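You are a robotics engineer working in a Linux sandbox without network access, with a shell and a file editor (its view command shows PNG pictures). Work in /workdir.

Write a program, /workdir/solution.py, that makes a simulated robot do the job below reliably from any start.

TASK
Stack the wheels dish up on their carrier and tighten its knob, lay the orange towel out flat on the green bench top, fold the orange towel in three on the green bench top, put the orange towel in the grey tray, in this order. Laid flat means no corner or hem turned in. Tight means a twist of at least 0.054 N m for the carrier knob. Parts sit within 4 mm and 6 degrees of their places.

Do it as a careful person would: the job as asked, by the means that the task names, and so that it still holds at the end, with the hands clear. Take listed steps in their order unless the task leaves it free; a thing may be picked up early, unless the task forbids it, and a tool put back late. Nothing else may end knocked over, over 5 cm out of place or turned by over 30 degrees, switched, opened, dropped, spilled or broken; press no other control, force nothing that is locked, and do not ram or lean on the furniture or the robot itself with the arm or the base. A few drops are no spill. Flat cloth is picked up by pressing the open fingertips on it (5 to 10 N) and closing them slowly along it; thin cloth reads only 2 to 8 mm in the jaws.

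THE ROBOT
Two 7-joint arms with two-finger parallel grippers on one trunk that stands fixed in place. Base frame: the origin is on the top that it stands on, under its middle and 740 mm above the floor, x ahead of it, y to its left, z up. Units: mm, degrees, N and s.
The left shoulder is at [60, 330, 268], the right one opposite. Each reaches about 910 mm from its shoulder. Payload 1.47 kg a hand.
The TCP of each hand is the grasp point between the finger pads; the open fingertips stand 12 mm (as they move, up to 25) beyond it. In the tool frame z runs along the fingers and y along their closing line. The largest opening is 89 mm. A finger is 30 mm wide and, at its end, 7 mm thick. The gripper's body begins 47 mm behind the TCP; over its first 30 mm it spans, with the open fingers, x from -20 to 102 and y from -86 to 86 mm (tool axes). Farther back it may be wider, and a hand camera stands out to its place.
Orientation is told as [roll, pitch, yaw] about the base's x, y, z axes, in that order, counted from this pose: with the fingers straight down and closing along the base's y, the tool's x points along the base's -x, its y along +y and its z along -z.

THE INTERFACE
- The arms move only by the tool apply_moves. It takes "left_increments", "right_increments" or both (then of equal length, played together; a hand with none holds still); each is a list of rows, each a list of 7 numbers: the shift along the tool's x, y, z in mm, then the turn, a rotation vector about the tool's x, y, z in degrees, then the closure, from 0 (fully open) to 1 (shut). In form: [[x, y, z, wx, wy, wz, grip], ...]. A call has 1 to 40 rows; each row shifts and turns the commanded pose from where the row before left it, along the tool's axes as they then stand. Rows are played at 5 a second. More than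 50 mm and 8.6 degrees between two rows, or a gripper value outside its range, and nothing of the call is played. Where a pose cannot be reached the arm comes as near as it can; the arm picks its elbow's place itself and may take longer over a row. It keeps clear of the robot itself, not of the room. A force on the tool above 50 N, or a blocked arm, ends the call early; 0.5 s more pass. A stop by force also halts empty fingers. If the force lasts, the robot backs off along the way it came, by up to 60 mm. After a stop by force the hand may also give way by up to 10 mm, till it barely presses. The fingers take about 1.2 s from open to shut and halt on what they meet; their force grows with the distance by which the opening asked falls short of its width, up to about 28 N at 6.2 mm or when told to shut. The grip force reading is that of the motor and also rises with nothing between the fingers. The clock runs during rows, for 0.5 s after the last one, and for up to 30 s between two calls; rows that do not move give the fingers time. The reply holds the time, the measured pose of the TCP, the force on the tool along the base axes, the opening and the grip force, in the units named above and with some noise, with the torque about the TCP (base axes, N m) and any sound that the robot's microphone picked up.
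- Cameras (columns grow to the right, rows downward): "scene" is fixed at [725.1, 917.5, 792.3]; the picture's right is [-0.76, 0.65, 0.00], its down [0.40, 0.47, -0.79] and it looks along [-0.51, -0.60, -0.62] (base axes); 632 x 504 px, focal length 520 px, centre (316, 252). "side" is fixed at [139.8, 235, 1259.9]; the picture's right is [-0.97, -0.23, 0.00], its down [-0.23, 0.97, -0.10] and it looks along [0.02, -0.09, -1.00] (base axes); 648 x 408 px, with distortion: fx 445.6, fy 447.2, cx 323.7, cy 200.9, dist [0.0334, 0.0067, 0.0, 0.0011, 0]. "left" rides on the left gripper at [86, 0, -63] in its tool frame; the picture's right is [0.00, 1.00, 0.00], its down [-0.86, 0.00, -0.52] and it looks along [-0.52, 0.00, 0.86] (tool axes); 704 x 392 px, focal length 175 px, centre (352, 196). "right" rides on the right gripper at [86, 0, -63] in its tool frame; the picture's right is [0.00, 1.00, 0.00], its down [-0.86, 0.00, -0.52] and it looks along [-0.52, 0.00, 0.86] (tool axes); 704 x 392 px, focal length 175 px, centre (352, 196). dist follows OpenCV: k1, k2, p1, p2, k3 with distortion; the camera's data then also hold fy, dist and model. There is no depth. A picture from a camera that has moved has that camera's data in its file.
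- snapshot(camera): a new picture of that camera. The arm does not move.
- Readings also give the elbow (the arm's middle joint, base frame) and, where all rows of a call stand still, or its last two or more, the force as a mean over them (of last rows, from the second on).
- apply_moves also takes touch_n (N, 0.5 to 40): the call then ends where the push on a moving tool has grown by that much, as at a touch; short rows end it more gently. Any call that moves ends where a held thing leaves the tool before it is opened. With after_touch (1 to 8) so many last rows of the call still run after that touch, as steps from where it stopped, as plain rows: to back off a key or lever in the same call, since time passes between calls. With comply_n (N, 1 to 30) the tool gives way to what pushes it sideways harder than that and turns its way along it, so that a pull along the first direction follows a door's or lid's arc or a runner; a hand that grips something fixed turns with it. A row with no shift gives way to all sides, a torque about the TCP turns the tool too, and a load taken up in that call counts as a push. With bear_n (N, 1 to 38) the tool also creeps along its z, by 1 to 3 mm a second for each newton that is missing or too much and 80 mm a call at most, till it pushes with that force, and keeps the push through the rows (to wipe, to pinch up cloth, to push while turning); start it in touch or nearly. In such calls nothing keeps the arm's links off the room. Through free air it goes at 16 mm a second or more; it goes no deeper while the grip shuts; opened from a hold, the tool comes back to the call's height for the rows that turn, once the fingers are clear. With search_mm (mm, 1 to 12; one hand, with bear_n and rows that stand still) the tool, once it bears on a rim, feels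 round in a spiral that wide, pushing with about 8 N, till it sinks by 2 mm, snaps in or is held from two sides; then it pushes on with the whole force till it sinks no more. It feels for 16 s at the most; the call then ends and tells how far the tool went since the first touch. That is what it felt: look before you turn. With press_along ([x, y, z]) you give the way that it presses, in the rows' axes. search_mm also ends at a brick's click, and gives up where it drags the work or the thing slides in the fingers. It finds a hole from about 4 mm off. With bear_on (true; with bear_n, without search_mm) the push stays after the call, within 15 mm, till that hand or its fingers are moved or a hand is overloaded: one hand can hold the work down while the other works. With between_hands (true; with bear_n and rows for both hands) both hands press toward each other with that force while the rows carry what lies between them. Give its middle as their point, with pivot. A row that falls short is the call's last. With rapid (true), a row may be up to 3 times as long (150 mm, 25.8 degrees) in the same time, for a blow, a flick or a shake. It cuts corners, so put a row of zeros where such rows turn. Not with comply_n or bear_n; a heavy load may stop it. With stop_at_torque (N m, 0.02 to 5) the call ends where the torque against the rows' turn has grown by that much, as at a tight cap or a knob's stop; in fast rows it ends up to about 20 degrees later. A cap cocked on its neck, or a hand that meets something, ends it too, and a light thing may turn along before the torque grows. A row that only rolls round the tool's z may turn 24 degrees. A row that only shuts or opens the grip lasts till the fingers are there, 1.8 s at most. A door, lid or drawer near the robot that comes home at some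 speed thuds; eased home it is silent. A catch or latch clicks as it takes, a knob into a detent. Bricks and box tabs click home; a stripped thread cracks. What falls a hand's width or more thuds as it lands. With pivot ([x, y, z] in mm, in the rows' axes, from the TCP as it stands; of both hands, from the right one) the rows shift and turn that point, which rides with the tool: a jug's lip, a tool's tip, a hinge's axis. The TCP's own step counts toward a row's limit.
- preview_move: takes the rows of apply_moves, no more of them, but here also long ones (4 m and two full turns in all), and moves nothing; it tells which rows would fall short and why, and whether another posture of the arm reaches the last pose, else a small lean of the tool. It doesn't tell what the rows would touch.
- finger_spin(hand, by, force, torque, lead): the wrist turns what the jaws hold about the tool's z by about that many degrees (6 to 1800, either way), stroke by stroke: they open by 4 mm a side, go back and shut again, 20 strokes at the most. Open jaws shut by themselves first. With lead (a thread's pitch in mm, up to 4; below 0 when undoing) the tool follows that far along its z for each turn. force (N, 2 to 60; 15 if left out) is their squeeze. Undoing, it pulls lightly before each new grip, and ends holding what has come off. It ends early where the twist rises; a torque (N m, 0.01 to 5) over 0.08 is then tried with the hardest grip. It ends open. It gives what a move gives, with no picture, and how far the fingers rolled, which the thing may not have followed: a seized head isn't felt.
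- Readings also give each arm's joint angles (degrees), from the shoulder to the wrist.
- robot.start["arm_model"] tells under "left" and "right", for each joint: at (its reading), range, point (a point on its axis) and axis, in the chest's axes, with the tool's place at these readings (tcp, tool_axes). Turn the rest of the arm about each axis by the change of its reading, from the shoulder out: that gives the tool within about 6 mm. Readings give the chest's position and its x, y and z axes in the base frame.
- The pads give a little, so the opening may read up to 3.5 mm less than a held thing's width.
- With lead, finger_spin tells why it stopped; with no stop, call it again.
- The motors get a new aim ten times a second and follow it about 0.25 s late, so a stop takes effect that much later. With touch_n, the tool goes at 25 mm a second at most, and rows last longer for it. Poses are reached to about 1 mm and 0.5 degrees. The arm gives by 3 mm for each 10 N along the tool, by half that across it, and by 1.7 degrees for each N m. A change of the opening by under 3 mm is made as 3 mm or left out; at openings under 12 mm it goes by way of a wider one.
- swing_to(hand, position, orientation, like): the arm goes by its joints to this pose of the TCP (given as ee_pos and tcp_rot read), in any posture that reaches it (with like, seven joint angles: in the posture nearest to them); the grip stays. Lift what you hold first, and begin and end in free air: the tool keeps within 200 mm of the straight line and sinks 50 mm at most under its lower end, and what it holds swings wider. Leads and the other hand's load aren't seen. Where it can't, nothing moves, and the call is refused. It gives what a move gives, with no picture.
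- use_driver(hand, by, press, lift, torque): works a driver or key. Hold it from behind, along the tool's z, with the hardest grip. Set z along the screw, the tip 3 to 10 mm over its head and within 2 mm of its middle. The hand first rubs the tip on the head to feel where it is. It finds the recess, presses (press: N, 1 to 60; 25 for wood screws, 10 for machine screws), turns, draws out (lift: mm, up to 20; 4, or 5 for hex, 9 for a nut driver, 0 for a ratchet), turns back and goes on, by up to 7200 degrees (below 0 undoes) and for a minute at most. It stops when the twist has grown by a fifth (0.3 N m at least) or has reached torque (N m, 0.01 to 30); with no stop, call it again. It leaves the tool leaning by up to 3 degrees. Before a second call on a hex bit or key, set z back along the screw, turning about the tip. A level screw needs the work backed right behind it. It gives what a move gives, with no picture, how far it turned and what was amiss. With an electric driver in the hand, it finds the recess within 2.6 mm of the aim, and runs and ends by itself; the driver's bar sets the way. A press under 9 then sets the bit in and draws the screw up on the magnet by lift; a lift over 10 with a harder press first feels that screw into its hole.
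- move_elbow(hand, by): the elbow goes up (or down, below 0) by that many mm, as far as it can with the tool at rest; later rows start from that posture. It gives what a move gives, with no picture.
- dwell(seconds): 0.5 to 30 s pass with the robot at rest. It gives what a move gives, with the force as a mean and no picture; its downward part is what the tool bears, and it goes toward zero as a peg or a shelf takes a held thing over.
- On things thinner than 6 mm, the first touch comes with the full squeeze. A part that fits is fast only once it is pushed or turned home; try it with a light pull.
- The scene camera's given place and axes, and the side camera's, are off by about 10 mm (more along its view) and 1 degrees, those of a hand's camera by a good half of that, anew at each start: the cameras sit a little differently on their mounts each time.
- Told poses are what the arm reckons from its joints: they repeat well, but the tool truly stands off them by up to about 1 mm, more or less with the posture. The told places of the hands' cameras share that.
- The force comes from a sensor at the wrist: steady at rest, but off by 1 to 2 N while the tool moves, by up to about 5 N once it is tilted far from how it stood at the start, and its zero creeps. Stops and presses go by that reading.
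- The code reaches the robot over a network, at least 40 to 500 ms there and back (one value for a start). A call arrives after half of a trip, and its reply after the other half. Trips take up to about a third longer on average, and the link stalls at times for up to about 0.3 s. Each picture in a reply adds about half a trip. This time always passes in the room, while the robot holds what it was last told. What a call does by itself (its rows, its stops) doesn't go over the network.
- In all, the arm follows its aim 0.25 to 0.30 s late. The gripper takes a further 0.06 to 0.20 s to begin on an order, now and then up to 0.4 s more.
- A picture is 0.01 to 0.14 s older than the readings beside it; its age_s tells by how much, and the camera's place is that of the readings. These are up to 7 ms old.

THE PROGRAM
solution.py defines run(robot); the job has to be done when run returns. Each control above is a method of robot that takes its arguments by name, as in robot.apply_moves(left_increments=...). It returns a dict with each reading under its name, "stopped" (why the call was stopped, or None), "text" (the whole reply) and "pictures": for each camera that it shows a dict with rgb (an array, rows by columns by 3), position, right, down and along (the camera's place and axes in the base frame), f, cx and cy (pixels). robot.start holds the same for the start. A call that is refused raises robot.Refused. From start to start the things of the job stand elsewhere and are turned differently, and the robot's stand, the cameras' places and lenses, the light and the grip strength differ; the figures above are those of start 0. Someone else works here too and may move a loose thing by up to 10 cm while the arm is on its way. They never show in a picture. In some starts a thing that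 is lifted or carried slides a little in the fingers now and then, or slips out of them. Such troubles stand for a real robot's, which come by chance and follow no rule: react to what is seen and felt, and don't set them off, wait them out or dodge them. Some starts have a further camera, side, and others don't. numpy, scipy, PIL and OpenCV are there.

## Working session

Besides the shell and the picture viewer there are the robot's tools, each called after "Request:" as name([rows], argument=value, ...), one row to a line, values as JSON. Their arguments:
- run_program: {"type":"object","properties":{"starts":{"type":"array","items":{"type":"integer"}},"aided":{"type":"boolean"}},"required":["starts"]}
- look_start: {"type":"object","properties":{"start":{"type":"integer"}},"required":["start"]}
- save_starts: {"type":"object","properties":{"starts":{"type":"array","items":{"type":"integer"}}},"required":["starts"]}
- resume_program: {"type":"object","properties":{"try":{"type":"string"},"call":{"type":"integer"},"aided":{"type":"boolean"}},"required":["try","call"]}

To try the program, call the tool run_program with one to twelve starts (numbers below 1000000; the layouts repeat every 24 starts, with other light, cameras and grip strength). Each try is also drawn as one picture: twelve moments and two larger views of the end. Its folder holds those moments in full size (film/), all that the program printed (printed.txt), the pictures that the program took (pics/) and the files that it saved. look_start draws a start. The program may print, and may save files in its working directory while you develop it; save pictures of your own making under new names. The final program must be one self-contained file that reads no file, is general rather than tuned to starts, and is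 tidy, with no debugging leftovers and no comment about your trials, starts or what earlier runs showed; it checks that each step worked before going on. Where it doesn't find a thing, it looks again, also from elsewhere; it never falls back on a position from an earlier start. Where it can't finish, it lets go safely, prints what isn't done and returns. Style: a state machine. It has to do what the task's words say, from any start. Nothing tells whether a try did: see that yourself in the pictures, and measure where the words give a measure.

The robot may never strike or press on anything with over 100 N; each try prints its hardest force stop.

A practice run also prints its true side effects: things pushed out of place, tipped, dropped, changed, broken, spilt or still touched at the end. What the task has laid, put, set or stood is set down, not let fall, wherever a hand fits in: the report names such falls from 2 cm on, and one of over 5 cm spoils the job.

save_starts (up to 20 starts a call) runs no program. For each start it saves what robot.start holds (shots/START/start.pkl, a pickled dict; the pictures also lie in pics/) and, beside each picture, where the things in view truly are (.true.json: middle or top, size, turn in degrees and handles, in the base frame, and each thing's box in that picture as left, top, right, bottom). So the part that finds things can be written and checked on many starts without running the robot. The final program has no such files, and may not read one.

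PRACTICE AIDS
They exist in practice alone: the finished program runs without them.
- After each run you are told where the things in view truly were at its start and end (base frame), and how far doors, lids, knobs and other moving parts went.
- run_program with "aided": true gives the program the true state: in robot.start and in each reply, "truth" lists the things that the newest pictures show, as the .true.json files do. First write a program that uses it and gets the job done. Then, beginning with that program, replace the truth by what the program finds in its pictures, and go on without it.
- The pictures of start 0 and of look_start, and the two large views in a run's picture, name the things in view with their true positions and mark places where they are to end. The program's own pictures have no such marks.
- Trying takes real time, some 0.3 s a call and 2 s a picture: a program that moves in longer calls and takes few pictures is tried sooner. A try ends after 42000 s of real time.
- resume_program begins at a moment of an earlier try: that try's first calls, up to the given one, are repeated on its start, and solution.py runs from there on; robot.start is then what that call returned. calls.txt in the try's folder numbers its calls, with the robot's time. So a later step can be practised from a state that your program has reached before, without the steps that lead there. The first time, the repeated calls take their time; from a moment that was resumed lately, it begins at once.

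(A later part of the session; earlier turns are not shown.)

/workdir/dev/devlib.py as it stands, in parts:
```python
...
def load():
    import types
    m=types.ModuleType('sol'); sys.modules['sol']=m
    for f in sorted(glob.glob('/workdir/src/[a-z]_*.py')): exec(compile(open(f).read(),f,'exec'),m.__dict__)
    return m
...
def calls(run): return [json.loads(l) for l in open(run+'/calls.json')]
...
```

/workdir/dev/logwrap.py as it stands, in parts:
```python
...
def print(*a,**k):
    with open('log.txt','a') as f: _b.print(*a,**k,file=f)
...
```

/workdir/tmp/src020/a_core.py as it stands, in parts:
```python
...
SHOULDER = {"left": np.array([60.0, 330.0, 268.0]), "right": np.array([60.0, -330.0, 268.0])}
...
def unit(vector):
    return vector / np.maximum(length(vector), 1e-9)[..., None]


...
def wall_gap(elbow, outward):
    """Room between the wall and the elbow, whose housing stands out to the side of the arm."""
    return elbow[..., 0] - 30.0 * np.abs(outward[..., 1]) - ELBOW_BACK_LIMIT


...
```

View /workdir/tmp/a.png

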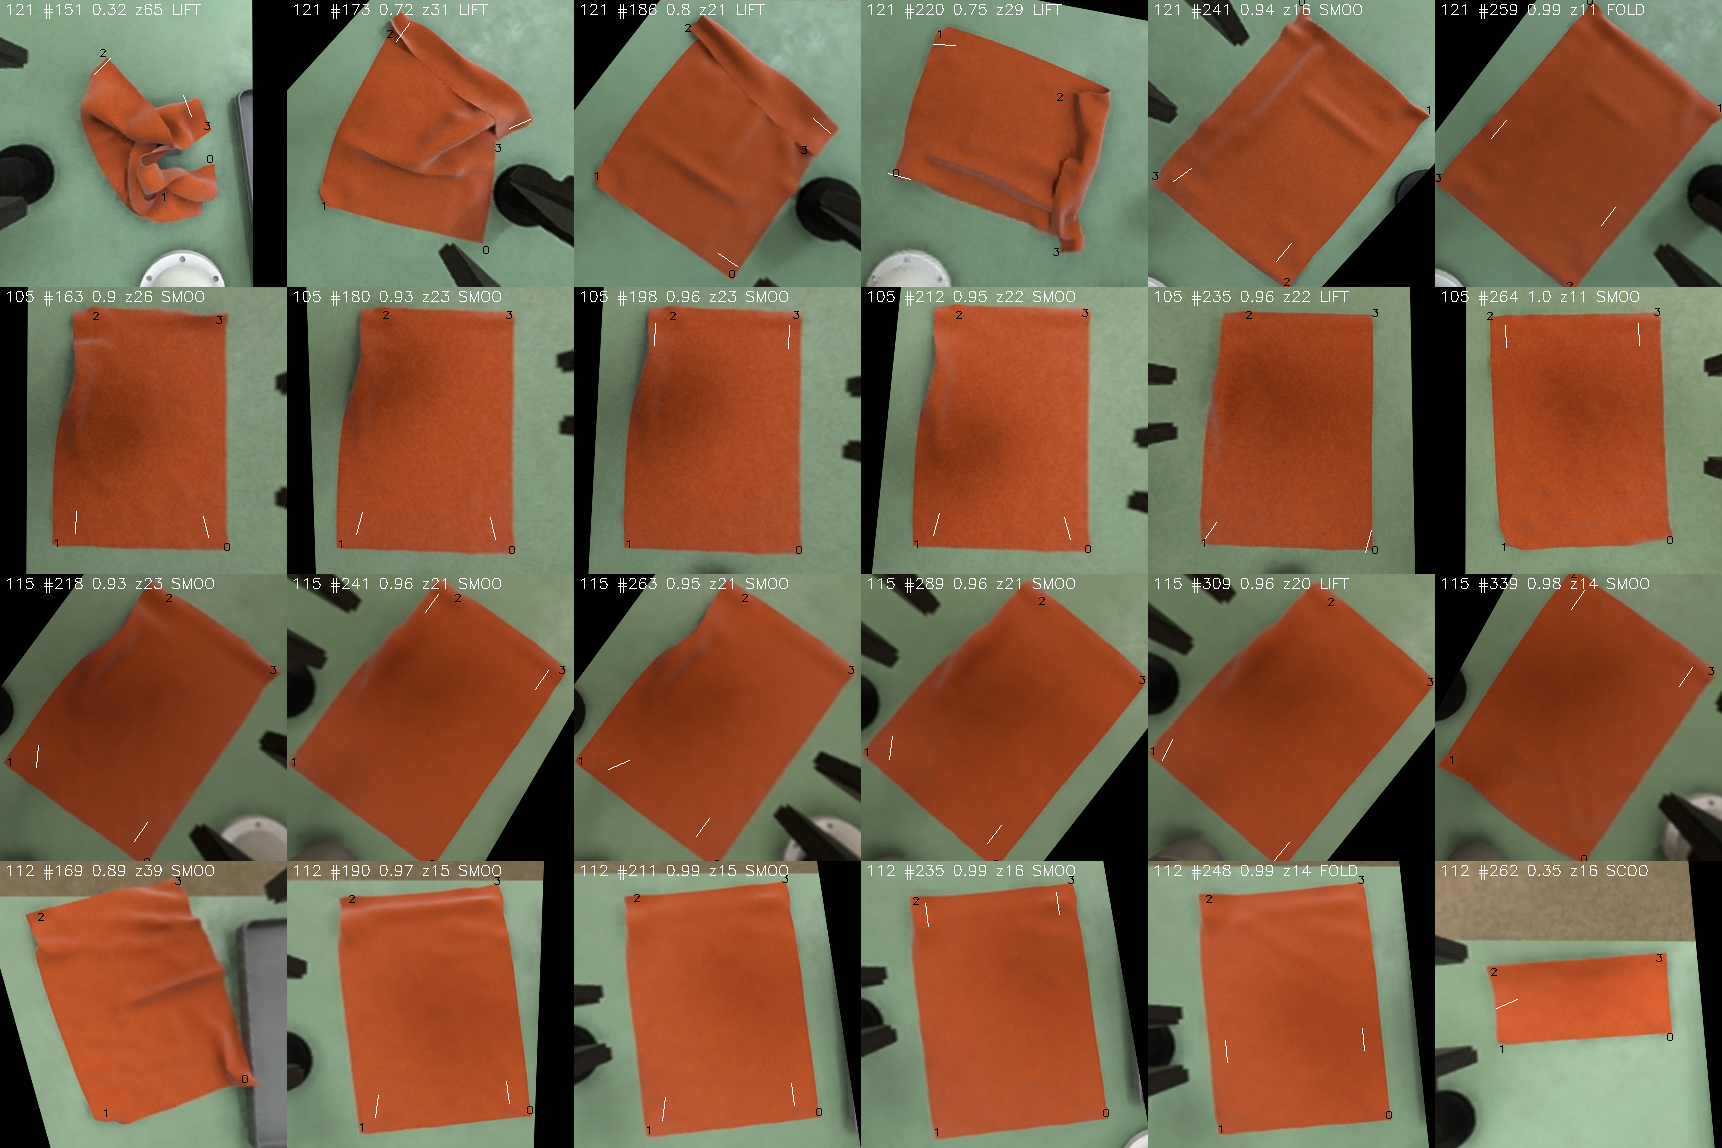

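```bash
cd /workdir; grep "corners\|DEV site\|DEV carry\|DEV stow\|STOW\|LAY_TOWEL:\|make way\|unwind" runs/020_start121/log.txt | sed 's/np.float64//g' | cut -c1-330; python3 dev/show.py 020_start121 302 320 rj | cut -c1-330;  python3 dev/show.py 020_start121 311 316 lrj | cut -c1-430
```

```text
DEV make way right -132
DEV corners [((2.2), 0), ((2.1), -2), ((1.7), -32), ((1.4), 0), ((0.8), -31)]
DEV unwind right 54
DEV carry -1.7 [ 274. -278.  366.   66.  132.]
DEV site [310.  95. -40. 231.]
DEV carry -3.0 [426.  -2.   4.  50. 231.]
DEV corners [((2.3), -4), ((2.3), -10), ((2.3), -11), ((0.6), -3), ((0.5), -400)]
DEV carry 0.0 [319.  46. 366.  52. 209.]
DEV site [310.  95. -40. 227.]
DEV carry -0.6 [426.  -2.   4.  50. 227.]
DEV corners [((2.8), 0), ((2.6), -4), ((2.4), -4), ((1.9), -335), ((1.5), -4)]
DEV unwind left -48
DEV carry -0.2 [322.  63. 366. 145. 230.]
DEV site [310. 175. -20. 295.]
DEV carry -30.3 [197. 216.   3.  70. 295.]
LAY_TOWEL: an arm fell short with the towel
DEV corners [((1.8), -16), ((1.8), -15), ((1.6), 0), ((1.4), -16), ((1.2), -3)]
DEV unwind right -46
DEV carry -2.8 [291. 181. 366. 162. 204.]
DEV site [310. 100. -40. 212.]
DEV carry -2.6 [426.   3.   4.  50. 212.]
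DEV unwind left -50
DEV make way left -140
DEV unwind left 62
DEV carry 0.0 [432.   0.   8.  52. 210.]
DEV stow right 51 0 [-1.  8.]
DEV stow right 50 0 [-1.  8.]
DEV stow right 52 0 [-1.  8.]
DEV carry 0.0 [390.  32. 250.  52.   0.]
DEV STOW_TOWEL 313 722.2 4 [234.07258801 -93.71575032]
DEV carry -0.3 [  -4. -553.  280.    8.    0.]
STOW_TOWEL: stopped in row 2 (right hand): the arm was blocked (forearm on something outside); the commanded pose is now the measured one
DEV corners [(0.4, -587), (0.4, 0), (0.1, -362), (0.1, 0), (0.0, -12)]
DEV corners [((2.0), -490), ((1.7), -468), (0.3, -508), (0.3, -3), (0.0, -14)]
DEV carry -0.4 [ 204. -477.  366.  294.    0.]
DEV site [310.  95. -40.   0.]
DEV carry -0.5 [160. 221.   4. 410.   0.]
DEV make way left -137
DEV unwind left 62
DEV corners [((1.9), -3), ((1.5), 0), ((1.3), 0), ((1.2), -13), ((1.2), -12)]
DEV carry -1.6 [243. 122. 366.  -0. 124.]
DEV site [310.  95. -40. 188.]
DEV carry -2.0 [426.  -2.   4.  50. 188.]
302 snap camera=right  
303 t=708 apply_ right=5 rapid=True |r [440.4 115.4 81.8] [4 -0 117] w51.7 J[14 43 44 92 -31 61 130] E[272 -238 456]  
304 snap camera=right  
305 t=710 apply_ right=8 |r [442.7 116.0 24.9] [4 0 117] w51.7 J[17 48 40 93 -34 56 132] E[284 -224 433]  
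306 t=711 apply_ right=1 |r [442.8 115.9 24.2] [4 0 117] w51.7 J[17 48 40 93 -34 56 132] E[284 -224 433]  
307 t=712 apply_ right=1 |r [443.2 116.1 24.0] [4 0 117] w51.9 J[17 48 40 93 -34 56 132] E[285 -224 432]  
308 t=713 apply_ right=1 |r [443.2 116.2 23.8] [4 0 117] w51.9 J[17 48 40 93 -34 55 132] E[284 -225 433]  
309 t=714 apply_ right=1 |r [443.4 116.2 23.6] [4 0 117] w51.9 J[17 48 40 93 -34 55 132] E[285 -224 433]  
310 t=717 apply_ right=11 |r [424.9 107.5 26.6] [8 -0 117] w6.4 J[16 48 41 94 -31 58 131] E[284 -228 436]  
311 t=719 apply_ right=5 |r [408.1 86.6 88.2] [8 -0 117] w6.0 J[10 38 47 100 -26 62 130] E[259 -255 476]  
312 snap camera=right  
313 t=722 apply_ right=10 |r [390.1 32.7 276.0] [0 0 117] w6.0 J[-9 5 58 106 -4 72 114] E[118 -294 558]  
314 t=725 apply_ right=8 |r [323.1 -76.7 384.1] [-0 -0 108] w6.0 J[-12 -30 40 111 19 92 97] E[-44 -274 541]  
315 t=726 move_e hand=right by=250 |r [323.5 -76.5 383.8] [-0 -0 108] w6.0 J[18 -22 20 112 8 89 108] E[-9 -333 558]  right hand out of reach, approached as far as the arm can: row 1
316 t=731 apply_ right=19 |r [274.2 -415.1 290.6] [13 -11 85] w6.0 J[-0 -38 -20 136 -4 95 79] E[-83 -347 529]  
317 t=732 move_e hand=right by=250 |r [274.2 -415.1 290.4] [13 -11 85] w6.0 J[-10 -37 -13 136 -1 95 74] E[-73 -318 534]  right hand out of reach, approached as far as the arm can: row 1
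318 t=733 apply_ right=2 |r [233.6 -450.0 290.9] [13 -11 84] w6.0 J[-14 -41 -17 138 -6 97 70] E[-93 -309 522]  
319 t=734 move_e hand=right by=250 |r [234.3 -449.5 290.4] [13 -11 84] w6.0 J[-25 -39 -8 138 -2 97 64] E[-74 -275 528]  right hand out of reach, approached as far as the arm can: row 1
320 t=737 apply_ right=2 |r [207.4 -470.4 289.6] [6 -12 84] w5.2 J[-32 -46 -12 142 -2 95 56] E[-94 -247 509] stopped in row 2 (right hand): the arm was blocked (forearm on somethi the right forearm leant on something, up to 26 N
311 t=719 apply_ right=5 |r [408.1 86.6 88.2] [8 -0 117] w6.0 J[10 38 47 100 -26 62 130] E[259 -255 476]  
312 snap camera=right  
313 t=722 apply_ right=10 |r [390.1 32.7 276.0] [0 0 117] w6.0 J[-9 5 58 106 -4 72 114] E[118 -294 558]  
314 t=725 apply_ right=8 |r [323.1 -76.7 384.1] [-0 -0 108] w6.0 J[-12 -30 40 111 19 92 97] E[-44 -274 541]  
315 t=726 move_e hand=right by=250 |l [360.7 638.5 240.1] [0 0 -134] w33.6 J[-47 -8 1 123 0 64 -0] E[69 339 565] |r [323.5 -76.5 383.8] [-0 -0 108] w6.0 J[18 -22 20 112 8 89 108] E[-9 -333 558]  right hand out of reach, approached as far as the arm can: row 1
316 t=731 apply_ right=19 |r [274.2 -415.1 290.6] [13 -11 85] w6.0 J[-0 -38 -20 136 -4 95 79] E[-83 -347 529]  
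```

```bash
cd /workdir; python3 - <<'E'
import sys; sys.path.insert(0,'/workdir/dev')
from devlib import *
S=load(); rows=[]
for run in sorted(glob.glob('/workdir/runs/0*')):
    if not os.path.exists(run+'/calls.json'): continue
    try: C=calls(run)
    except Exception: continue
    for c in C:
        r=c['r']; t=r.get('text','')
        if 'left_elbow' not in r: continue
        hit=[l for l in t.split('\n') if 'leant' in l or 'blocked' in l]
        for h in S.HANDS:
            e=np.array(r[h+'_elbow']); out=S.unit(np.array(r[h+'_ee_pos'][:2])-S.SHOULDER[h][:2]); g=S.wall_gap(e,out)
            mine=[l for l in hit if h in l]
            if (mine and e[0]<0) or (g<-8 and (h+'_increments' in c['kw'] or c['kw'].get('hand')==h)): print(run[-12:],c['n'],h,e.round(),'gap %.0f'%g,'J',np.round(r[h+'_joint angles'][:4]),(mine or [''])[-1][:60])
E
```

```text
/004_start11 42 right [-104. -302.  515.] gap -32 J [  3. -41.  44. 151.] 
/004_start11 45 right [-107. -302.  513.] gap -35 J [  3. -42.  43. 150.] 
s/005_start0 36 left [-101.  272.  512.] gap -9 J [ -9. -43.  38. 159.] 
s/005_start0 42 left [-101.  277.  513.] gap -9 J [ -8. -42.  36. 159.] 
s/005_start1 61 left [-116.  255.  496.] gap -38 J [-13. -47.  42. 164.] stopped in row 7 (left hand): the arm was blocked (upper arm
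s/005_start1 62 left [-132.  258.  484.] gap -53 J [-12. -52.  35. 158.] 
/005_start12 428 left [-120.  432.  482.] gap -38 J [ 35. -53.  22. 177.] stopped in row 8 (left hand): the arm was blocked; the comma
/005_start12 429 left [-120.  434.  481.] gap -38 J [ 35. -54.  21. 175.] stopped in row 4 (left hand): the arm was blocked (upper arm
/005_start12 430 left [-120.  434.  482.] gap -38 J [ 35. -54.  21. 175.] the left upper arm leant on something, up to 39 N
/005_start12 431 left [-120.  431.  483.] gap -38 J [ 35. -53.  21. 175.] stopped in row 2 (left hand): the arm was blocked (upper arm
/005_start12 432 left [-106.  446.  486.] gap -24 J [ 39. -53.  15. 174.] stopped in row 3 (left hand): the arm was blocked (upper arm
/005_start12 449 left [-121.  425.  484.] gap -35 J [ 32. -53.  15. 176.] stopped in row 6 (left hand): the arm was blocked; the comma
/005_start12 450 left [-122.  426.  484.] gap -36 J [ 32. -53.  15. 176.] stopped in row 3 (left hand): the arm was blocked (upper arm
/005_start12 451 left [-121.  426.  484.] gap -34 J [ 32. -53.  15. 176.] the left upper arm leant on something, up to 31 N
/005_start12 452 left [-39. 309. 548.] gap 50 J [-15. -30.  -5. 129.] the left upper arm leant on something, up to 13 N
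/005_start16 7 left [-127.  470.  452.] gap -29 J [ 33. -62. -17. 148.] stopped in row 6 (left hand): the arm was blocked (upper arm
/005_start16 8 left [-127.  470.  452.] gap -29 J [ 33. -62. -17. 148.] the left upper arm leant on something, up to 19 N
/005_start16 9 left [-127.  470.  452.] gap -29 J [ 33. -62. -17. 148.] the left upper arm leant on something, up to 6 N
/005_start16 10 left [-88. 375. 522.] gap -0 J [  9. -40. -23. 133.] the left upper arm leant on something, up to 22 N
/005_start16 25 right [ -93. -429.  503.] gap -18 J [ 19. -42. -58. 128.] 
/005_start16 44 right [ -93. -429.  504.] gap -18 J [ 19. -42. -58. 128.] 
/005_start16 51 right [ -87. -421.  510.] gap -11 J [ 17. -40. -57. 128.] 
/005_start16 210 right [ -86. -419.  512.] gap -10 J [ 16. -40. -57. 128.] 
/005_start17 78 left [-102.  300.  516.] gap -19 J [ -1. -42.  32. 151.] 
/005_start17 89 left [-100.  311.  518.] gap -17 J [ -2. -43.  15. 159.] 
/005_start17 91 left [-92. 311. 523.] gap -9 J [ -2. -41.  16. 161.] 
/005_start17 94 left [-107.  314.  514.] gap -24 J [ -1. -44.  14. 161.] 
/005_start17 95 left [-103.  292.  514.] gap -20 J [ -3. -42.  34. 152.] 
/005_start17 107 left [-110.  277.  507.] gap -28 J [ -7. -44.  38. 152.] 
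/005_start17 125 left [-119.  255.  494.] gap -36 J [-12. -48.  41. 150.] 
/005_start17 137 left [-123.  237.  483.] gap -41 J [-17. -50.  44. 150.] 
/005_start17 161 left [-130.  194.  452.] gap -47 J [-26. -58.  50. 149.] 
/005_start17 173 left [-130.  164.  426.] gap -47 J [-32. -64.  52. 148.] 
/005_start17 185 left [-108.  287.  510.] gap -25 J [ -4. -44.  35. 151.] 
/005_start17 185 right [-112. -537.  395.] gap -37 J [-140.   70.  120.  124.] 
/005_start17 197 left [-124.  127.  384.] gap -42 J [-39. -73.  54. 147.] 
/005_start17 197 right [-118. -524.  408.] gap -42 J [-142.   67.  120.  126.] 
/005_start17 209 left [-125.  130.  388.] gap -42 J [-38. -72.  54. 148.] 
/005_start17 227 left [-108.   97.  345.] gap -25 J [-46. -81.  55. 146.] 
/005_start17 227 right [ -98. -572.  340.] gap -23 J [-132.   82.  125.  124.] 
/005_start17 239 left [-124.  131.  391.] gap -41 J [-38. -71.  54. 147.] 
/005_start17 251 left [-116.  261.  498.] gap -34 J [-11. -47.  40. 151.] 
/005_start17 257 right [ -92. -579.  328.] gap -17 J [-130.   84.  124.  123.] 
/005_start18 80 right [ -96. -437.  498.] gap -20 J [ 21. -44. -59. 128.] 
/005_start18 120 right [ -95. -436.  499.] gap -20 J [ 21. -44. -59. 128.] 
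/005_start18 127 right [-103. -449.  487.] gap -28 J [ 23. -47. -60. 128.] 
/005_start18 130 right [-103. -449.  487.] gap -28 J [ 23. -47. -59. 128.] 
/005_start18 137 right [-115. -490.  448.] gap -40 J [ 31. -57. -61. 126.] 
/005_start18 142 right [-114. -490.  448.] gap -39 J [ 31. -57. -61. 126.] 
/005_start18 149 right [-117. -495.  441.] gap -41 J [ 32. -59. -60. 126.] 
/005_start18 152 right [-117. -496.  441.] gap -41 J [ 32. -59. -60. 126.] 
/005_start18 159 right [-117. -516.  418.] gap -41 J [ 36. -64. -60. 125.] 
/005_start18 162 right [-117. -516.  418.] gap -41 J [ 36. -64. -60. 125.] 
/005_start18 169 right [-111. -549.  374.] gap -36 J [ 43. -74. -58. 124.] 
/005_start18 174 right [-111. -549.  374.] gap -36 J [ 43. -74. -58. 124.] 
/005_start18 181 right [-108. -558.  359.] gap -33 J [ 45. -78. -57. 124.] 
/005_start18 184 right [-108. -558.  359.] gap -33 J [ 45. -78. -57. 124.] 
/005_start18 191 right [ -96. -575.  333.] gap -21 J [ 49. -83. -55. 123.] 
/005_start18 194 right [ -96. -575.  333.] gap -21 J [ 49. -83. -55. 123.] 
/005_start19 15 right [ -88. -420.  510.] gap -12 J [ 17. -40. -57. 128.] 
/005_start19 86 left [-112.  448.  480.] gap -34 J [ 37. -55.  10. 168.] stopped in row 6 (left hand): the arm was blocked (upper arm
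/005_start19 87 left [-115.  450.  477.] gap -37 J [ 37. -55.   9. 167.] 
/005_start19 88 right [ -87. -420.  511.] gap -12 J [ 17. -40. -57. 128.] 
/005_start19 95 left [-121.  226.  481.] gap -45 J [-18. -49.  58. 140.] 
/005_start19 95 right [-106. -458.  480.] gap -30 J [ 25. -49. -60. 127.] 
/005_start19 97 left [-128.  237.  479.] gap -52 J [-14. -50.  55. 144.] stopped in row 2 (left hand): the arm was blocked (upper arm
/005_start19 98 left [-128.  237.  479.] gap -52 J [-14. -50.  55. 144.] the left upper arm leant on something, up to 12 N
/005_start19 99 right [-106. -458.  479.] gap -31 J [ 25. -49. -60. 127.] 
/005_start19 106 right [-106. -457.  480.] gap -31 J [ 25. -49. -60. 127.] 
/005_start19 117 left [-88. 279. 521.] gap -12 J [ -4. -38.  50. 142.] 
/005_start19 256 right [-104. -457.  481.] gap -29 J [ 25. -49. -60. 127.] 
s/005_start3 36 left [-120.  449.  474.] gap -36 J [ 37. -56.  14. 174.] stopped in row 6 (left hand): the arm was blocked; the comma
s/005_start3 37 left [-111.  461.  474.] gap -27 J [ 40. -56.  10. 173.] stopped in row 2 (left hand): the arm was blocked (upper arm
s/005_start3 45 left [-110.  236.  493.] gap -25 J [-19. -48.  41. 150.] 
s/005_start3 270 left [-114.  266.  501.] gap -43 J [ -6. -43.  59. 141.] 
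s/005_start3 272 left [-111.  263.  503.] gap -40 J [ -7. -42.  62. 143.] 
s/005_start3 273 left [-111.  263.  503.] gap -40 J [ -7. -42.  62. 143.] 
s/005_start3 274 left [-110.  263.  503.] gap -38 J [ -7. -42.  62. 143.] 
s/005_start3 275 left [-103.  259.  507.] gap -32 J [ -8. -40.  66. 145.] 
s/005_start3 276 left [-88. 248. 513.] gap -17 J [-11. -36.  76. 150.] 
s/005_start3 277 left [-87. 247. 513.] gap -16 J [-12. -35.  77. 150.] 
s/005_start3 278 left [-85. 245. 514.] gap -14 J [-12. -35.  78. 150.] 
s/005_start3 279 left [-119.  279.  501.] gap -48 J [ -2. -43.  57. 142.] 
s/005_start3 280 left [-115.  290.  506.] gap -44 J [  1. -42.  54. 143.] stopped in row 2 (left hand): the arm was blocked (upper arm
s/005_start3 281 left [-115.  290.  506.] gap -44 J [  1. -42.  54. 143.] 
s/005_start3 300 left [-118.  276.  501.] gap -45 J [ -5. -45.  46. 145.] stopped in row 12 (left hand): the arm was blocked (upper ar
s/005_start3 301 left [-118.  276.  500.] gap -45 J [ -5. -45.  46. 145.] 
s/005_start3 309 left [-129.  181.  443.] gap -52 J [-28. -60.  51. 132.] stopped in row 4 (left hand): the arm was blocked (upper arm
s/005_start3 310 left [-130.  181.  442.] gap -53 J [-28. -60.  51. 133.] 
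s/005_start3 349 left [-126.  274.  494.] gap -54 J [ -5. -47.  50. 144.] stopped in row 11 (left hand): the arm was blocked (upper ar
s/005_start3 350 left [-126.  274.  494.] gap -54 J [ -5. -47.  49. 144.] the left upper arm leant on something, up to 8 N
s/005_start3 351 left [-126.  274.  494.] gap -54 J [ -5. -47.  49. 144.] the left upper arm leant on something, up to 5 N
s/005_start3 352 left [ -4. 187. 521.] gap 84 J [-58. -41.  24. 133.] the left upper arm leant on something, up to 9 N
s/005_start3 358 left [-114.  184.  460.] gap -29 J [-30. -56.  48. 149.] 
s/005_start3 360 left [-117.  296.  505.] gap -39 J [  0. -44.  40. 160.] stopped in row 4 (left hand): the arm was blocked; the comma
s/005_start3 361 left [-126.  298.  498.] gap -48 J [  0. -47.  38. 157.] 
s/005_start5 136 left [-94. 298. 521.] gap -8 J [ -2. -40.  30. 171.] 
s/005_start5 149 left [-95. 301. 520.] gap -9 J [ -1. -40.  29. 171.] 
s/005_start5 258 left [-95. 301. 520.] gap -9 J [ -1. -41.  30. 171.] 
s/005_start8 320 left [-127.  280.  494.] gap -46 J [ -4. -47.  45. 163.] stopped in row 3 (left hand): the arm was blocked (upper arm
s/005_start8 321 left [-118.  299.  505.] gap -37 J [  1. -45.  39. 163.] stopped in row 4 (left hand): the arm was blocked (upper arm
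s/005_start8 349 left [-130.  354.  496.] gap -42 J [ 11. -50.  14. 168.] stopped in row 6 (left hand): the arm was blocked (upper arm
s/005_start8 350 left [-130.  353.  496.] gap -42 J [ 10. -50.  13. 166.] stopped in row 3 (left hand): the arm was blocked (upper arm
s/005_start8 351 left [-130.  353.  496.] gap -42 J [ 10. -50.  13. 166.] the left upper arm leant on something, up to 29 N
s/005_start8 352 left [-35. 304. 549.] gap 54 J [-17. -29.  -3. 129.] the left upper arm leant on something, up to 8 N
s/005_start8 419 right [ -89. -422.  509.] gap -14 J [ 17. -41. -57. 128.] 
s/006_start0 87 left [-95. 278. 517.] gap -20 J [-26. -42. -25. 169.] stopped in row 3 (left hand): the arm was blocked (forearm o
/006_start12 32 right [ -84. -448.  500.] gap -12 J [ 44. -48.  15. 161.] 
/006_start12 38 right [ -82. -444.  503.] gap -10 J [ 43. -48.  16. 160.] 
/006_start12 39 right [ -86. -426.  509.] gap -14 J [ 40. -45.  22. 157.] 
/006_start12 68 right [ -86. -402.  518.] gap -14 J [ 32. -42.  19. 158.] 
/006_start12 70 right [ -88. -458.  492.] gap -16 J [ 43. -51.   8. 163.] 
/006_start12 72 right [ -84. -455.  497.] gap -12 J [ 43. -50.   9. 166.] 
/006_start12 76 right [ -91. -458.  491.] gap -19 J [ 43. -52.   9. 163.] 
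/006_start12 77 right [ -84. -410.  516.] gap -13 J [ 37. -42.  27. 153.] 
/006_start12 90 right [ -94. -399.  513.] gap -22 J [ 31. -44.  22. 158.] 
/006_start12 92 right [-104. -442.  490.] gap -33 J [ 38. -52.  13. 163.] 
/006_start12 93 right [-104. -441.  490.] gap -32 J [ 38. -52.  13. 163.] 
/006_start12 94 right [-104. -441.  490.] gap -32 J [ 38. -52.  13. 163.] 
/006_start12 96 right [-100. -438.  495.] gap -28 J [ 38. -50.  14. 165.] 
/006_start12 97 right [ -91. -431.  504.] gap -19 J [ 38. -47.  15. 168.] 
/006_start12 98 right [ -88. -428.  507.] gap -16 J [ 38. -46.  16. 169.] 
/006_start12 99 right [ -87. -427.  508.] gap -15 J [ 38. -46.  16. 170.] 
/006_start12 100 right [-102. -439.  493.] gap -30 J [ 38. -51.  14. 165.] 
/006_start17 83 left [-83. 262. 520.] gap -9 J [-35. -41. -30. 173.] 
/006_start17 84 left [-86. 258. 517.] gap -12 J [-35. -42. -29. 172.] stopped in row 1 (left hand): the arm was blocked (forearm o
/006_start17 257 left [-89. 350. 525.] gap -11 J [ 14. -40.  17. 130.] 
/006_start17 258 left [-91. 351. 524.] gap -13 J [ 14. -40.  16. 130.] 
/006_start17 260 left [-95. 353. 521.] gap -17 J [ 14. -41.  17. 130.] 
/006_start17 262 left [-95. 394. 514.] gap -19 J [ 26. -44.  11. 132.] 
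/006_start17 263 left [-94. 394. 514.] gap -18 J [ 26. -44.  11. 132.] 
/006_start17 264 left [-102.  400.  507.] gap -26 J [ 27. -46.  12. 133.] 
/006_start17 265 left [-102.  400.  508.] gap -26 J [ 27. -46.  12. 133.] 
/006_start17 281 left [-91. 380. 520.] gap -19 J [ 25. -42.  21. 137.] 
/006_start17 320 right [-103. -386.  511.] gap -22 J [ 23. -45.  12. 138.] 
/006_start17 321 right [-102. -386.  511.] gap -21 J [ 23. -45.  12. 138.] 
/006_start24 53 left [-98. 431. 499.] gap -22 J [ 36. -49.  10. 132.] 
/006_start24 54 left [-97. 431. 500.] gap -22 J [ 36. -49.  10. 132.] 
/006_start24 55 left [-102.  444.  490.] gap -27 J [ 38. -52.  10. 133.] 
/006_start24 55 right [ -86. -361.  526.] gap -13 J [ 21. -39.  27. 123.] 
/006_start24 56 left [-102.  444.  490.] gap -27 J [ 38. -52.  10. 133.] 
/006_start24 57 left [-93. 433. 502.] gap -19 J [ 38. -48.  16. 129.] 
/006_start31 50 right [ -97. -410.  508.] gap -17 J [ 31. -46.  14. 155.] 
/006_start31 69 right [-100. -346.  518.] gap -10 J [ 11. -42.  15. 153.] 
/006_start31 71 right [ -97. -401.  511.] gap -16 J [ 28. -45.  12. 131.] 
/006_start31 72 right [ -99. -402.  509.] gap -18 J [ 28. -46.  12. 131.] 
/006_start32 34 right [-101. -394.  510.] gap -21 J [ 25. -46.  10. 130.] 
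/006_start32 35 right [-100. -394.  511.] gap -20 J [ 25. -45.  10. 130.] 
/006_start32 36 right [-109. -406.  501.] gap -30 J [ 27. -48.  10. 132.] 
/006_start32 37 right [-109. -406.  501.] gap -30 J [ 27. -48.  10. 132.] 
/006_start32 38 right [-117. -414.  492.] gap -39 J [ 28. -51.  10. 133.] 
/006_start33 33 right [ -98. -397.  512.] gap -11 J [ 23. -45.   2. 160.] 
/006_start33 34 right [ -98. -397.  512.] gap -11 J [ 23. -45.   2. 160.] 
/006_start33 35 right [-103. -395.  509.] gap -15 J [ 22. -46.   1. 162.] 
/006_start33 36 right [-103. -395.  509.] gap -15 J [ 22. -46.   1. 162.] 
/006_start33 37 right [-107. -393.  506.] gap -18 J [ 21. -47.   1. 164.] 
/006_start33 38 right [-107. -393.  506.] gap -18 J [ 21. -47.   1. 164.] 
/006_start39 41 right [-118. -458.  469.] gap -21 J [ 26. -54. -47. 178.] 
/006_start39 42 right [-119. -449.  474.] gap -22 J [ 24. -53. -44. 178.] 
/006_start39 43 right [-136. -455.  455.] gap -39 J [ 24. -59. -40. 176.] 
/006_start39 84 right [-120. -431.  483.] gap -22 J [ 24. -53. -20. 178.] 
/006_start40 64 right [ -94. -450.  492.] gap -19 J [ 40. -51.   8. 141.] 
/006_start40 65 right [ -94. -450.  492.] gap -19 J [ 40. -51.   8. 141.] 
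/006_start40 66 right [-100. -458.  484.] gap -24 J [ 41. -54.   9. 144.] 
/006_start40 67 right [-100. -458.  484.] gap -24 J [ 41. -54.   9. 144.] 
/006_start40 68 right [-108. -461.  476.] gap -31 J [ 41. -56.  11. 146.] 
/006_start41 31 right [ -89. -387.  519.] gap -12 J [ 26. -42.  16. 129.] 
/006_start41 33 right [-100. -412.  505.] gap -25 J [ 31. -47.  14. 130.] 
/006_start41 35 left [-84. 443. 503.] gap -13 J [ 40. -48.   7. 139.] 
/006_start41 36 left [-84. 442. 503.] gap -13 J [ 40. -48.   7. 139.] 
/006_start41 37 left [-106.  465.  475.] gap -36 J [ 41. -56.   7. 148.] 
/006_start41 38 left [-107.  465.  474.] gap -37 J [ 41. -56.   7. 148.] 
/006_start41 54 left [-87. 419. 511.] gap -14 J [ 34. -45.   9. 134.] 
/006_start41 54 right [ -88. -415.  512.] gap -13 J [ 34. -45.  12. 129.] 
/006_start41 55 left [-87. 419. 511.] gap -14 J [ 34. -45.   9. 134.] 
/006_start41 56 left [-110.  440.  487.] gap -38 J [ 35. -53.   8. 140.] 
< truncated lines 177-374 >
...14.] gap -12 J [ 35. -44.  10. 128.] 
016_start111 162 right [-110. -427.  493.] gap -37 J [ 34. -51.  15. 136.] 
016_start113 77 left [-109.  312.  513.] gap -27 J [  2. -43.  29. 155.] 
016_start113 79 left [-100.  311.  518.] gap -17 J [  2. -41.  30. 157.] 
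016_start113 84 left [-109.  338.  513.] gap -27 J [  9. -44.  22. 157.] 
016_start113 198 right [-112. -406.  499.] gap -39 J [ 29. -49.  18. 123.] 
016_start113 199 right [ -90. -428.  506.] gap -17 J [ 37. -47.  15. 124.] 
016_start113 200 right [-106. -424.  497.] gap -35 J [ 34. -50.  15. 132.] 
016_start113 262 right [-104. -404.  505.] gap -12 J [ 20. -47. -13. 179.] 
016_start113 263 right [-123. -411.  488.] gap -31 J [ 21. -52. -12. 177.] 
016_start113 298 right [ -82. -454.  499.] gap -11 J [ 44. -49.   9. 133.] 
016_start113 299 right [ -82. -453.  499.] gap -11 J [ 44. -49.  10. 133.] 
016_start113 300 right [ -87. -446.  499.] gap -13 J [ 41. -49.  11. 138.] 
016_start113 493 right [ -88. -330.  526.] gap -15 J [ 16. -35.  54. 164.] 
016_start113 770 left [-88. 377. 522.] gap -12 J [ 23. -41.  17. 120.] 
016_start113 858 right [-102. -385.  511.] gap -29 J [ 25. -45.  19. 125.] 
016_start113 859 right [ -84. -406.  517.] gap -11 J [ 32. -43.  15. 125.] 
016_start113 860 right [ -92. -409.  511.] gap -21 J [ 31. -45.  13. 128.] 
016_start113 861 right [ -92. -409.  512.] gap -21 J [ 31. -45.  13. 128.] 
016_start113 862 right [-100. -411.  506.] gap -29 J [ 31. -47.  14. 136.] 
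016_start113 864 right [ -88. -451.  496.] gap -16 J [ 43. -50.  12. 141.] 
016_start113 865 right [ -88. -451.  496.] gap -16 J [ 43. -50.  12. 141.] 
016_start113 915 right [-100. -431.  498.] gap -28 J [ 36. -49.  16. 124.] 
016_start113 917 right [ -85. -451.  498.] gap -13 J [ 43. -49.  12. 134.] 
016_start114 322 left [-90. 422. 508.] gap -10 J [ 34. -46.   7. 123.] 
016_start114 323 left [-90. 421. 508.] gap -10 J [ 34. -46.   7. 123.] 
016_start114 324 left [-95. 420. 505.] gap -21 J [ 33. -47.  10. 124.] 
016_start114 325 left [-95. 420. 506.] gap -21 J [ 33. -47.  10. 124.] 
s/016_start7 501 left [-82. 436. 508.] gap -10 J [ 40. -46.  11. 134.] 
s/016_start7 502 left [-82. 435. 508.] gap -10 J [ 40. -46.  11. 134.] 
s/016_start7 503 left [-87. 430. 506.] gap -12 J [ 38. -47.  12. 139.] 
s/016_start7 706 left [-87. 400. 517.] gap -11 J [ 31. -43.  16. 139.] 
s/016_start7 835 right [ -97. -396.  512.] gap -25 J [ 28. -44.  17. 121.] 
/016_start97 163 right [ -94. -267.  515.] gap -14 J [-17. -44.  18. 100.] 
/016_start97 164 right [ -94. -308.  522.] gap -13 J [ -4. -41.  13. 101.] 
/016_start97 165 right [ -88. -316.  526.] gap -15 J [  2. -39.  22.  98.] 
/016_start97 167 right [ -82. -368.  527.] gap -11 J [ 23. -39.  23.  99.] 
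/016_start97 256 left [-118.  457.  470.] gap -42 J [ 39. -57.  16. 168.] 
/016_start97 257 left [-95. 477. 476.] gap -19 J [ 46. -56.  10. 168.] 
/016_start97 258 left [-103.  479.  468.] gap -28 J [ 46. -58.  12. 155.] 
/016_start97 333 left [-109.  346.  513.] gap -12 J [  0. -44. -16. 174.] 
/016_start97 425 left [-95. 408. 510.] gap -16 J [ 31. -46.  14. 164.] 
/016_start97 426 left [-95. 407. 510.] gap -16 J [ 31. -45.  14. 164.] 
/016_start98 230 right [-131. -446.  465.] gap -54 J [-159.   54.  129.  135.] 
/016_start98 231 right [-104. -379.  512.] gap -27 J [-175.   42.  137.  137.] 
/016_start98 232 right [-107. -387.  508.] gap -31 J [-174.   43.  134.  135.] stopped in row 2 (right hand): the arm was blocked (forearm 
/016_start98 234 right [-108. -387.  507.] gap -32 J [-174.   43.  134.  135.] 
/016_start98 252 right [ -91. -413.  511.] gap -16 J [-166.   40.  125.  131.] 
/016_start98 254 right [-115. -391.  501.] gap -40 J [-173.   44.  130.  134.] stopped in row 4 (right hand): the arm was blocked (forearm 
/016_start98 255 right [-115. -391.  501.] gap -40 J [-173.   44.  130.  134.] the right forearm leant on something, up to 31 N
/016_start98 256 right [-115. -391.  501.] gap -40 J [-173.   44.  130.  134.] the right forearm leant on something, up to 5 N
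/016_start98 270 right [ -86. -427.  508.] gap -10 J [-161.   41.  122.  129.] 
/016_start98 272 right [-106. -383.  509.] gap -32 J [-175.   42.  131.  134.] stopped in row 4 (right hand): the arm was blocked (forearm 
/016_start98 274 right [-106. -384.  509.] gap -31 J [-175.   42.  131.  134.] 
/016_start98 288 right [-102. -431.  497.] gap -27 J [-161.   45.  123.  130.] 
/016_start98 290 right [-113. -385.  504.] gap -39 J [-175.   44.  131.  134.] stopped in row 4 (right hand): the arm was blocked (forearm 
/016_start98 291 right [-113. -385.  504.] gap -38 J [-175.   44.  131.  135.] the right forearm leant on something, up to 43 N
/016_start98 292 right [-113. -385.  504.] gap -38 J [-175.   44.  131.  135.] the right forearm leant on something, up to 42 N
/016_start98 310 right [ -93. -414.  509.] gap -17 J [-166.   41.  125.  131.] 
/016_start98 312 right [-115. -392.  501.] gap -40 J [-173.   44.  130.  135.] stopped in row 4 (right hand): the arm was blocked (forearm 
/016_start98 313 right [-115. -392.  501.] gap -40 J [-173.   44.  130.  135.] the right forearm leant on something, up to 43 N
/016_start98 314 right [-115. -392.  501.] gap -40 J [-173.   44.  130.  135.] the right forearm leant on something, up to 6 N
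/016_start98 328 right [ -86. -429.  508.] gap -10 J [-161.   41.  122.  129.] 
/016_start98 330 right [-107. -386.  508.] gap -32 J [-175.   42.  130.  134.] stopped in row 4 (right hand): the arm was blocked (forearm 
/016_start98 332 right [-107. -386.  508.] gap -32 J [-175.   42.  130.  134.] 
/016_start98 346 right [ -88. -429.  507.] gap -12 J [-161.   41.  122.  130.] 
/016_start98 348 right [-106. -383.  509.] gap -31 J [-175.   42.  131.  134.] stopped in row 4 (right hand): the arm was blocked (forearm 
/016_start98 350 right [-106. -383.  509.] gap -31 J [-175.   42.  131.  134.] 
/016_start98 364 left [-84. 396. 520.] gap -12 J [ 34. -41.  30. 144.] 
/016_start98 368 right [-100. -403.  508.] gap -25 J [-169.   42.  127.  132.] 
/016_start98 369 right [ -94. -394.  514.] gap -19 J [-172.   40.  128.  133.] 
/016_start98 370 right [-116. -397.  498.] gap -41 J [-172.   45.  129.  134.] stopped in row 4 (right hand): the arm was blocked (forearm 
/016_start98 371 right [-116. -397.  498.] gap -41 J [-172.   45.  129.  134.] the right forearm leant on something, up to 40 N
/016_start98 372 right [-116. -397.  498.] gap -41 J [-172.   45.  129.  134.] the right forearm leant on something, up to 10 N
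/016_start98 384 right [ -87. -428.  508.] gap -11 J [-161.   41.  122.  129.] 
/016_start98 386 right [-106. -383.  510.] gap -32 J [-175.   42.  131.  134.] stopped in row 4 (right hand): the arm was blocked (forearm 
/016_start98 388 right [-106. -383.  509.] gap -32 J [-175.   42.  131.  134.] 
/016_start98 402 right [-102. -432.  496.] gap -27 J [-161.   45.  123.  130.] 
/016_start98 404 right [-103. -389.  510.] gap -28 J [-174.   42.  130.  134.] stopped in row 4 (right hand): the arm was blocked (forearm 
/016_start98 406 right [-104. -389.  510.] gap -29 J [-174.   42.  130.  134.] 
/016_start98 424 right [ -91. -413.  511.] gap -15 J [-166.   40.  125.  131.] 
/016_start98 426 right [-106. -398.  505.] gap -31 J [-171.   43.  130.  133.] stopped in row 4 (right hand): the arm was blocked (forearm 
/016_start98 428 right [-107. -398.  505.] gap -32 J [-171.   43.  130.  133.] 
/016_start98 442 right [-106. -395.  506.] gap -31 J [-172.   43.  129.  134.] 
/016_start98 443 right [-100. -385.  513.] gap -25 J [-174.   41.  131.  134.] 
/016_start98 444 right [-114. -384.  504.] gap -39 J [-175.   44.  132.  135.] stopped in row 4 (right hand): the arm was blocked (forearm 
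/016_start98 445 right [-114. -384.  504.] gap -39 J [-175.   44.  132.  135.] the right forearm leant on something, up to 45 N
/016_start98 446 right [-114. -384.  504.] gap -39 J [-175.   44.  132.  135.] the right forearm leant on something, up to 7 N
/016_start98 460 right [ -89. -431.  505.] gap -13 J [-160.   42.  122.  129.] 
/016_start98 462 right [-107. -386.  508.] gap -32 J [-175.   42.  131.  134.] stopped in row 4 (right hand): the arm was blocked (forearm 
/016_start98 464 right [-108. -386.  508.] gap -34 J [-175.   42.  131.  134.] 
/016_start99 263 left [-86. 325. 527.] gap -8 J [ 10. -37.  34. 160.] 
/016_start99 566 left [-110.  401.  502.] gap -26 J [ 26. -48.  13. 136.] 
/016_start99 1087 right [ -96. -414.  507.] gap -18 J [ 30. -47.   8. 126.] 
/016_start99 1088 right [ -96. -413.  507.] gap -18 J [ 30. -46.   8. 126.] 
017_start102 191 right [ -89. -347.  525.] gap -12 J [ 12. -40.  15. 102.] 
017_start108 204 right [ -93. -290.  521.] gap -13 J [ -7. -41.  24. 117.] 
017_start110 152 right [ -92. -309.  523.] gap -13 J [ -3. -41.  15. 101.] 
017_start110 154 right [ -85. -350.  528.] gap -11 J [ 13. -39.  14. 102.] 
017_start113 238 right [ -91. -378.  520.] gap -14 J [ 21. -42.   9. 131.] 
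017_start113 239 right [ -90. -378.  520.] gap -13 J [ 21. -42.   9. 131.] 
017_start113 240 right [ -93. -379.  519.] gap -15 J [ 20. -43.   8. 132.] 
/017_start97 162 right [ -94. -310.  522.] gap -13 J [ -3. -41.  13. 101.] 
/017_start97 247 right [ -97. -272.  514.] gap -12 J [-24. -44. -10. 134.] 
/017_start97 248 right [ -97. -272.  514.] gap -12 J [-24. -44. -10. 134.] 
/017_start97 249 right [-102. -269.  510.] gap -17 J [-24. -46. -11. 142.] 
/017_start97 250 right [-102. -269.  510.] gap -17 J [-24. -46. -11. 142.] 
/017_start98 205 right [ -89. -322.  525.] gap -8 J [  3. -40.  16. 118.] 
/017_start98 212 right [ -93. -358.  522.] gap -12 J [ 14. -41.  11. 130.] 
/017_start98 213 right [ -93. -358.  522.] gap -12 J [ 14. -41.  11. 130.] 
/017_start98 214 right [ -96. -362.  520.] gap -15 J [ 15. -42.  11. 134.] 
/017_start98 215 right [ -96. -362.  520.] gap -15 J [ 15. -42.  11. 134.] 
/017_start98 216 right [-101. -363.  516.] gap -20 J [ 15. -43.  12. 142.] 
/017_start98 217 right [-101. -363.  516.] gap -20 J [ 15. -43.  12. 142.] 
/017_start98 311 left [-92. 369. 521.] gap -14 J [ 18. -42.  10. 121.] 
/017_start98 312 left [-92. 369. 521.] gap -14 J [ 18. -42.  10. 121.] 
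/017_start98 314 left [-97. 370. 518.] gap -20 J [ 18. -43.  10. 124.] 
/017_start98 315 left [-97. 370. 518.] gap -20 J [ 18. -43.  10. 124.] 
/017_start98 316 left [-101.  370.  515.] gap -23 J [ 18. -44.  11. 127.] 
/017_start98 317 left [-101.  370.  515.] gap -23 J [ 18. -44.  11. 127.] 
/017_start98 318 left [-106.  371.  512.] gap -29 J [ 17. -45.  11. 130.] 
/017_start98 319 left [-106.  371.  512.] gap -29 J [ 17. -45.  11. 130.] 
/017_start98 320 left [-109.  375.  509.] gap -32 J [ 18. -46.  11. 134.] 
/017_start98 321 left [-109.  376.  509.] gap -32 J [ 18. -46.  11. 134.] 
/017_start98 322 left [-114.  376.  505.] gap -37 J [ 18. -47.  12. 138.] 
/017_start98 323 left [-114.  376.  505.] gap -37 J [ 18. -47.  12. 138.] 
/017_start98 324 left [-120.  376.  501.] gap -42 J [ 18. -48.  13. 146.] 
/017_start98 325 left [-92. 424. 506.] gap -15 J [ 33. -47.   3. 147.] 
020_start104 189 right [ -91. -346.  524.] gap -12 J [ 12. -40.  18. 120.] 
020_start104 194 left [-89. 360. 524.] gap -16 J [ 20. -40.  27. 117.] 
020_start104 264 right [-104. -463.  478.] gap -32 J [ 42. -55.  12. 141.] 
020_start104 317 right [-104. -391.  509.] gap -26 J [ 26. -46.  18. 143.] 
020_start105 158 right [ -91. -414.  511.] gap -19 J [ 32. -45.  11. 122.] 
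020_start105 159 right [ -90. -413.  511.] gap -18 J [ 32. -45.  11. 122.] 
020_start105 189 right [ -98. -382.  515.] gap -26 J [ 32. -40.  48. 168.] 
020_start105 219 right [-100. -360.  517.] gap -28 J [ 25. -39.  50. 168.] 
020_start105 244 left [-88. 366. 524.] gap -13 J [ 26. -38.  37. 165.] 
020_start105 285 left [-89. 323. 525.] gap -12 J [ 12. -37.  45. 165.] 
020_start105 343 right [ -83. -377.  525.] gap -1 J [  1. -34. -60. 174.] stopped in row 1 (right hand): the arm was blocked (forearm 
020_start105 345 right [ -94. -306.  522.] gap -12 J [-19. -40. -32. 173.] 
020_start105 347 right [ -98. -282.  516.] gap -16 J [-24. -43. -24. 171.] the right forearm leant on something, up to 22 N
020_start105 348 right [ -70. -309.  535.] gap 16 J [-14. -36. -12. 143.] the right forearm leant on something, up to 23 N
020_start106 197 left [-105.  344.  516.] gap -22 J [ 14. -42.  31. 176.] 
020_start108 250 right [-101. -312.  518.] gap -22 J [  1. -42.  23. 118.] 
020_start108 368 left [-109.  376.  509.] gap -30 J [ 20. -46.  18. 140.] 
020_start108 368 right [ -97. -368.  518.] gap -19 J [ 20. -42.  19. 138.] 
020_start108 371 left [-104.  424.  498.] gap -28 J [ 34. -49.  14. 145.] 
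020_start108 371 right [-104. -422.  499.] gap -28 J [ 33. -49.  14. 145.] 
020_start109 154 right [-104. -276.  511.] gap -26 J [-12. -45.  22. 120.] 
020_start109 225 right [ -75. -326.  533.] gap 6 J [-16. -34. -40. 179.] stopped in row 1 (right hand): the arm was blocked (forearm 
020_start110 190 left [-109.  296.  511.] gap -22 J [ -5. -45.  22. 173.] 
020_start111 158 right [ -97. -418.  505.] gap -26 J [ 32. -47.  11. 126.] 
020_start111 159 right [ -97. -418.  505.] gap -26 J [ 32. -47.  11. 126.] 
020_start111 160 right [ -98. -414.  506.] gap -27 J [ 32. -47.  13. 133.] 
020_start112 202 right [-110. -361.  511.] gap -28 J [ 20. -43.  35. 174.] 
020_start115 208 right [ -98. -356.  519.] gap -26 J [ 14. -42.  15. 102.] 
020_start115 210 right [ -86. -390.  520.] gap -16 J [ 26. -42.  11. 123.] 
020_start115 211 right [ -87. -390.  520.] gap -17 J [ 26. -42.  11. 123.] 
020_start115 212 left [-86. 398. 518.] gap -15 J [ 34. -42.  28. 126.] 
020_start115 212 right [ -97. -394.  513.] gap -27 J [ 27. -44.  15. 139.] 
020_start115 223 right [ -91. -362.  522.] gap -19 J [ 25. -38.  43. 151.] 
020_start115 267 right [ -94. -395.  515.] gap -24 J [ 35. -41.  43. 153.] 
020_start121 164 right [ -93. -241.  507.] gap -15 J [-24. -46.  21. 100.] 
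020_start121 165 right [ -93. -319.  523.] gap -15 J [  0. -41.  14. 101.] 
020_start121 166 right [ -92. -324.  524.] gap -20 J [  6. -40.  23.  98.] 
020_start121 257 left [-107.  302.  513.] gap -15 J [ -4. -44.  17. 174.] 
020_start121 318 right [ -93. -309.  522.] gap -10 J [-14. -41. -17. 138.] 
020_start121 320 right [ -94. -247.  509.] gap -15 J [-32. -46. -12. 142.] stopped in row 2 (right hand): the arm was blocked (forearm 
020_start121 334 right [ -88. -309.  525.] gap -10 J [-17. -39. -25. 145.] 
020_start124 151 right [ -85. -283.  524.] gap -9 J [-12. -40.  19. 102.] 
020_start124 253 right [-108. -306.  513.] gap -18 J [-12. -45. -14. 142.] 
020_start124 255 right [-100. -251.  507.] gap -16 J [-31. -46. -15. 144.] the right forearm leant on something, up to 23 N
020_start124 256 right [ -72. -223.  512.] gap 13 J [-41. -45.  -7. 144.] the right forearm leant on something, up to 21 N
020_start124 257 right [ -86. -190.  486.] gap -12 J [-47. -53. -13. 145.] the right forearm leant on something, up to 18 N
```

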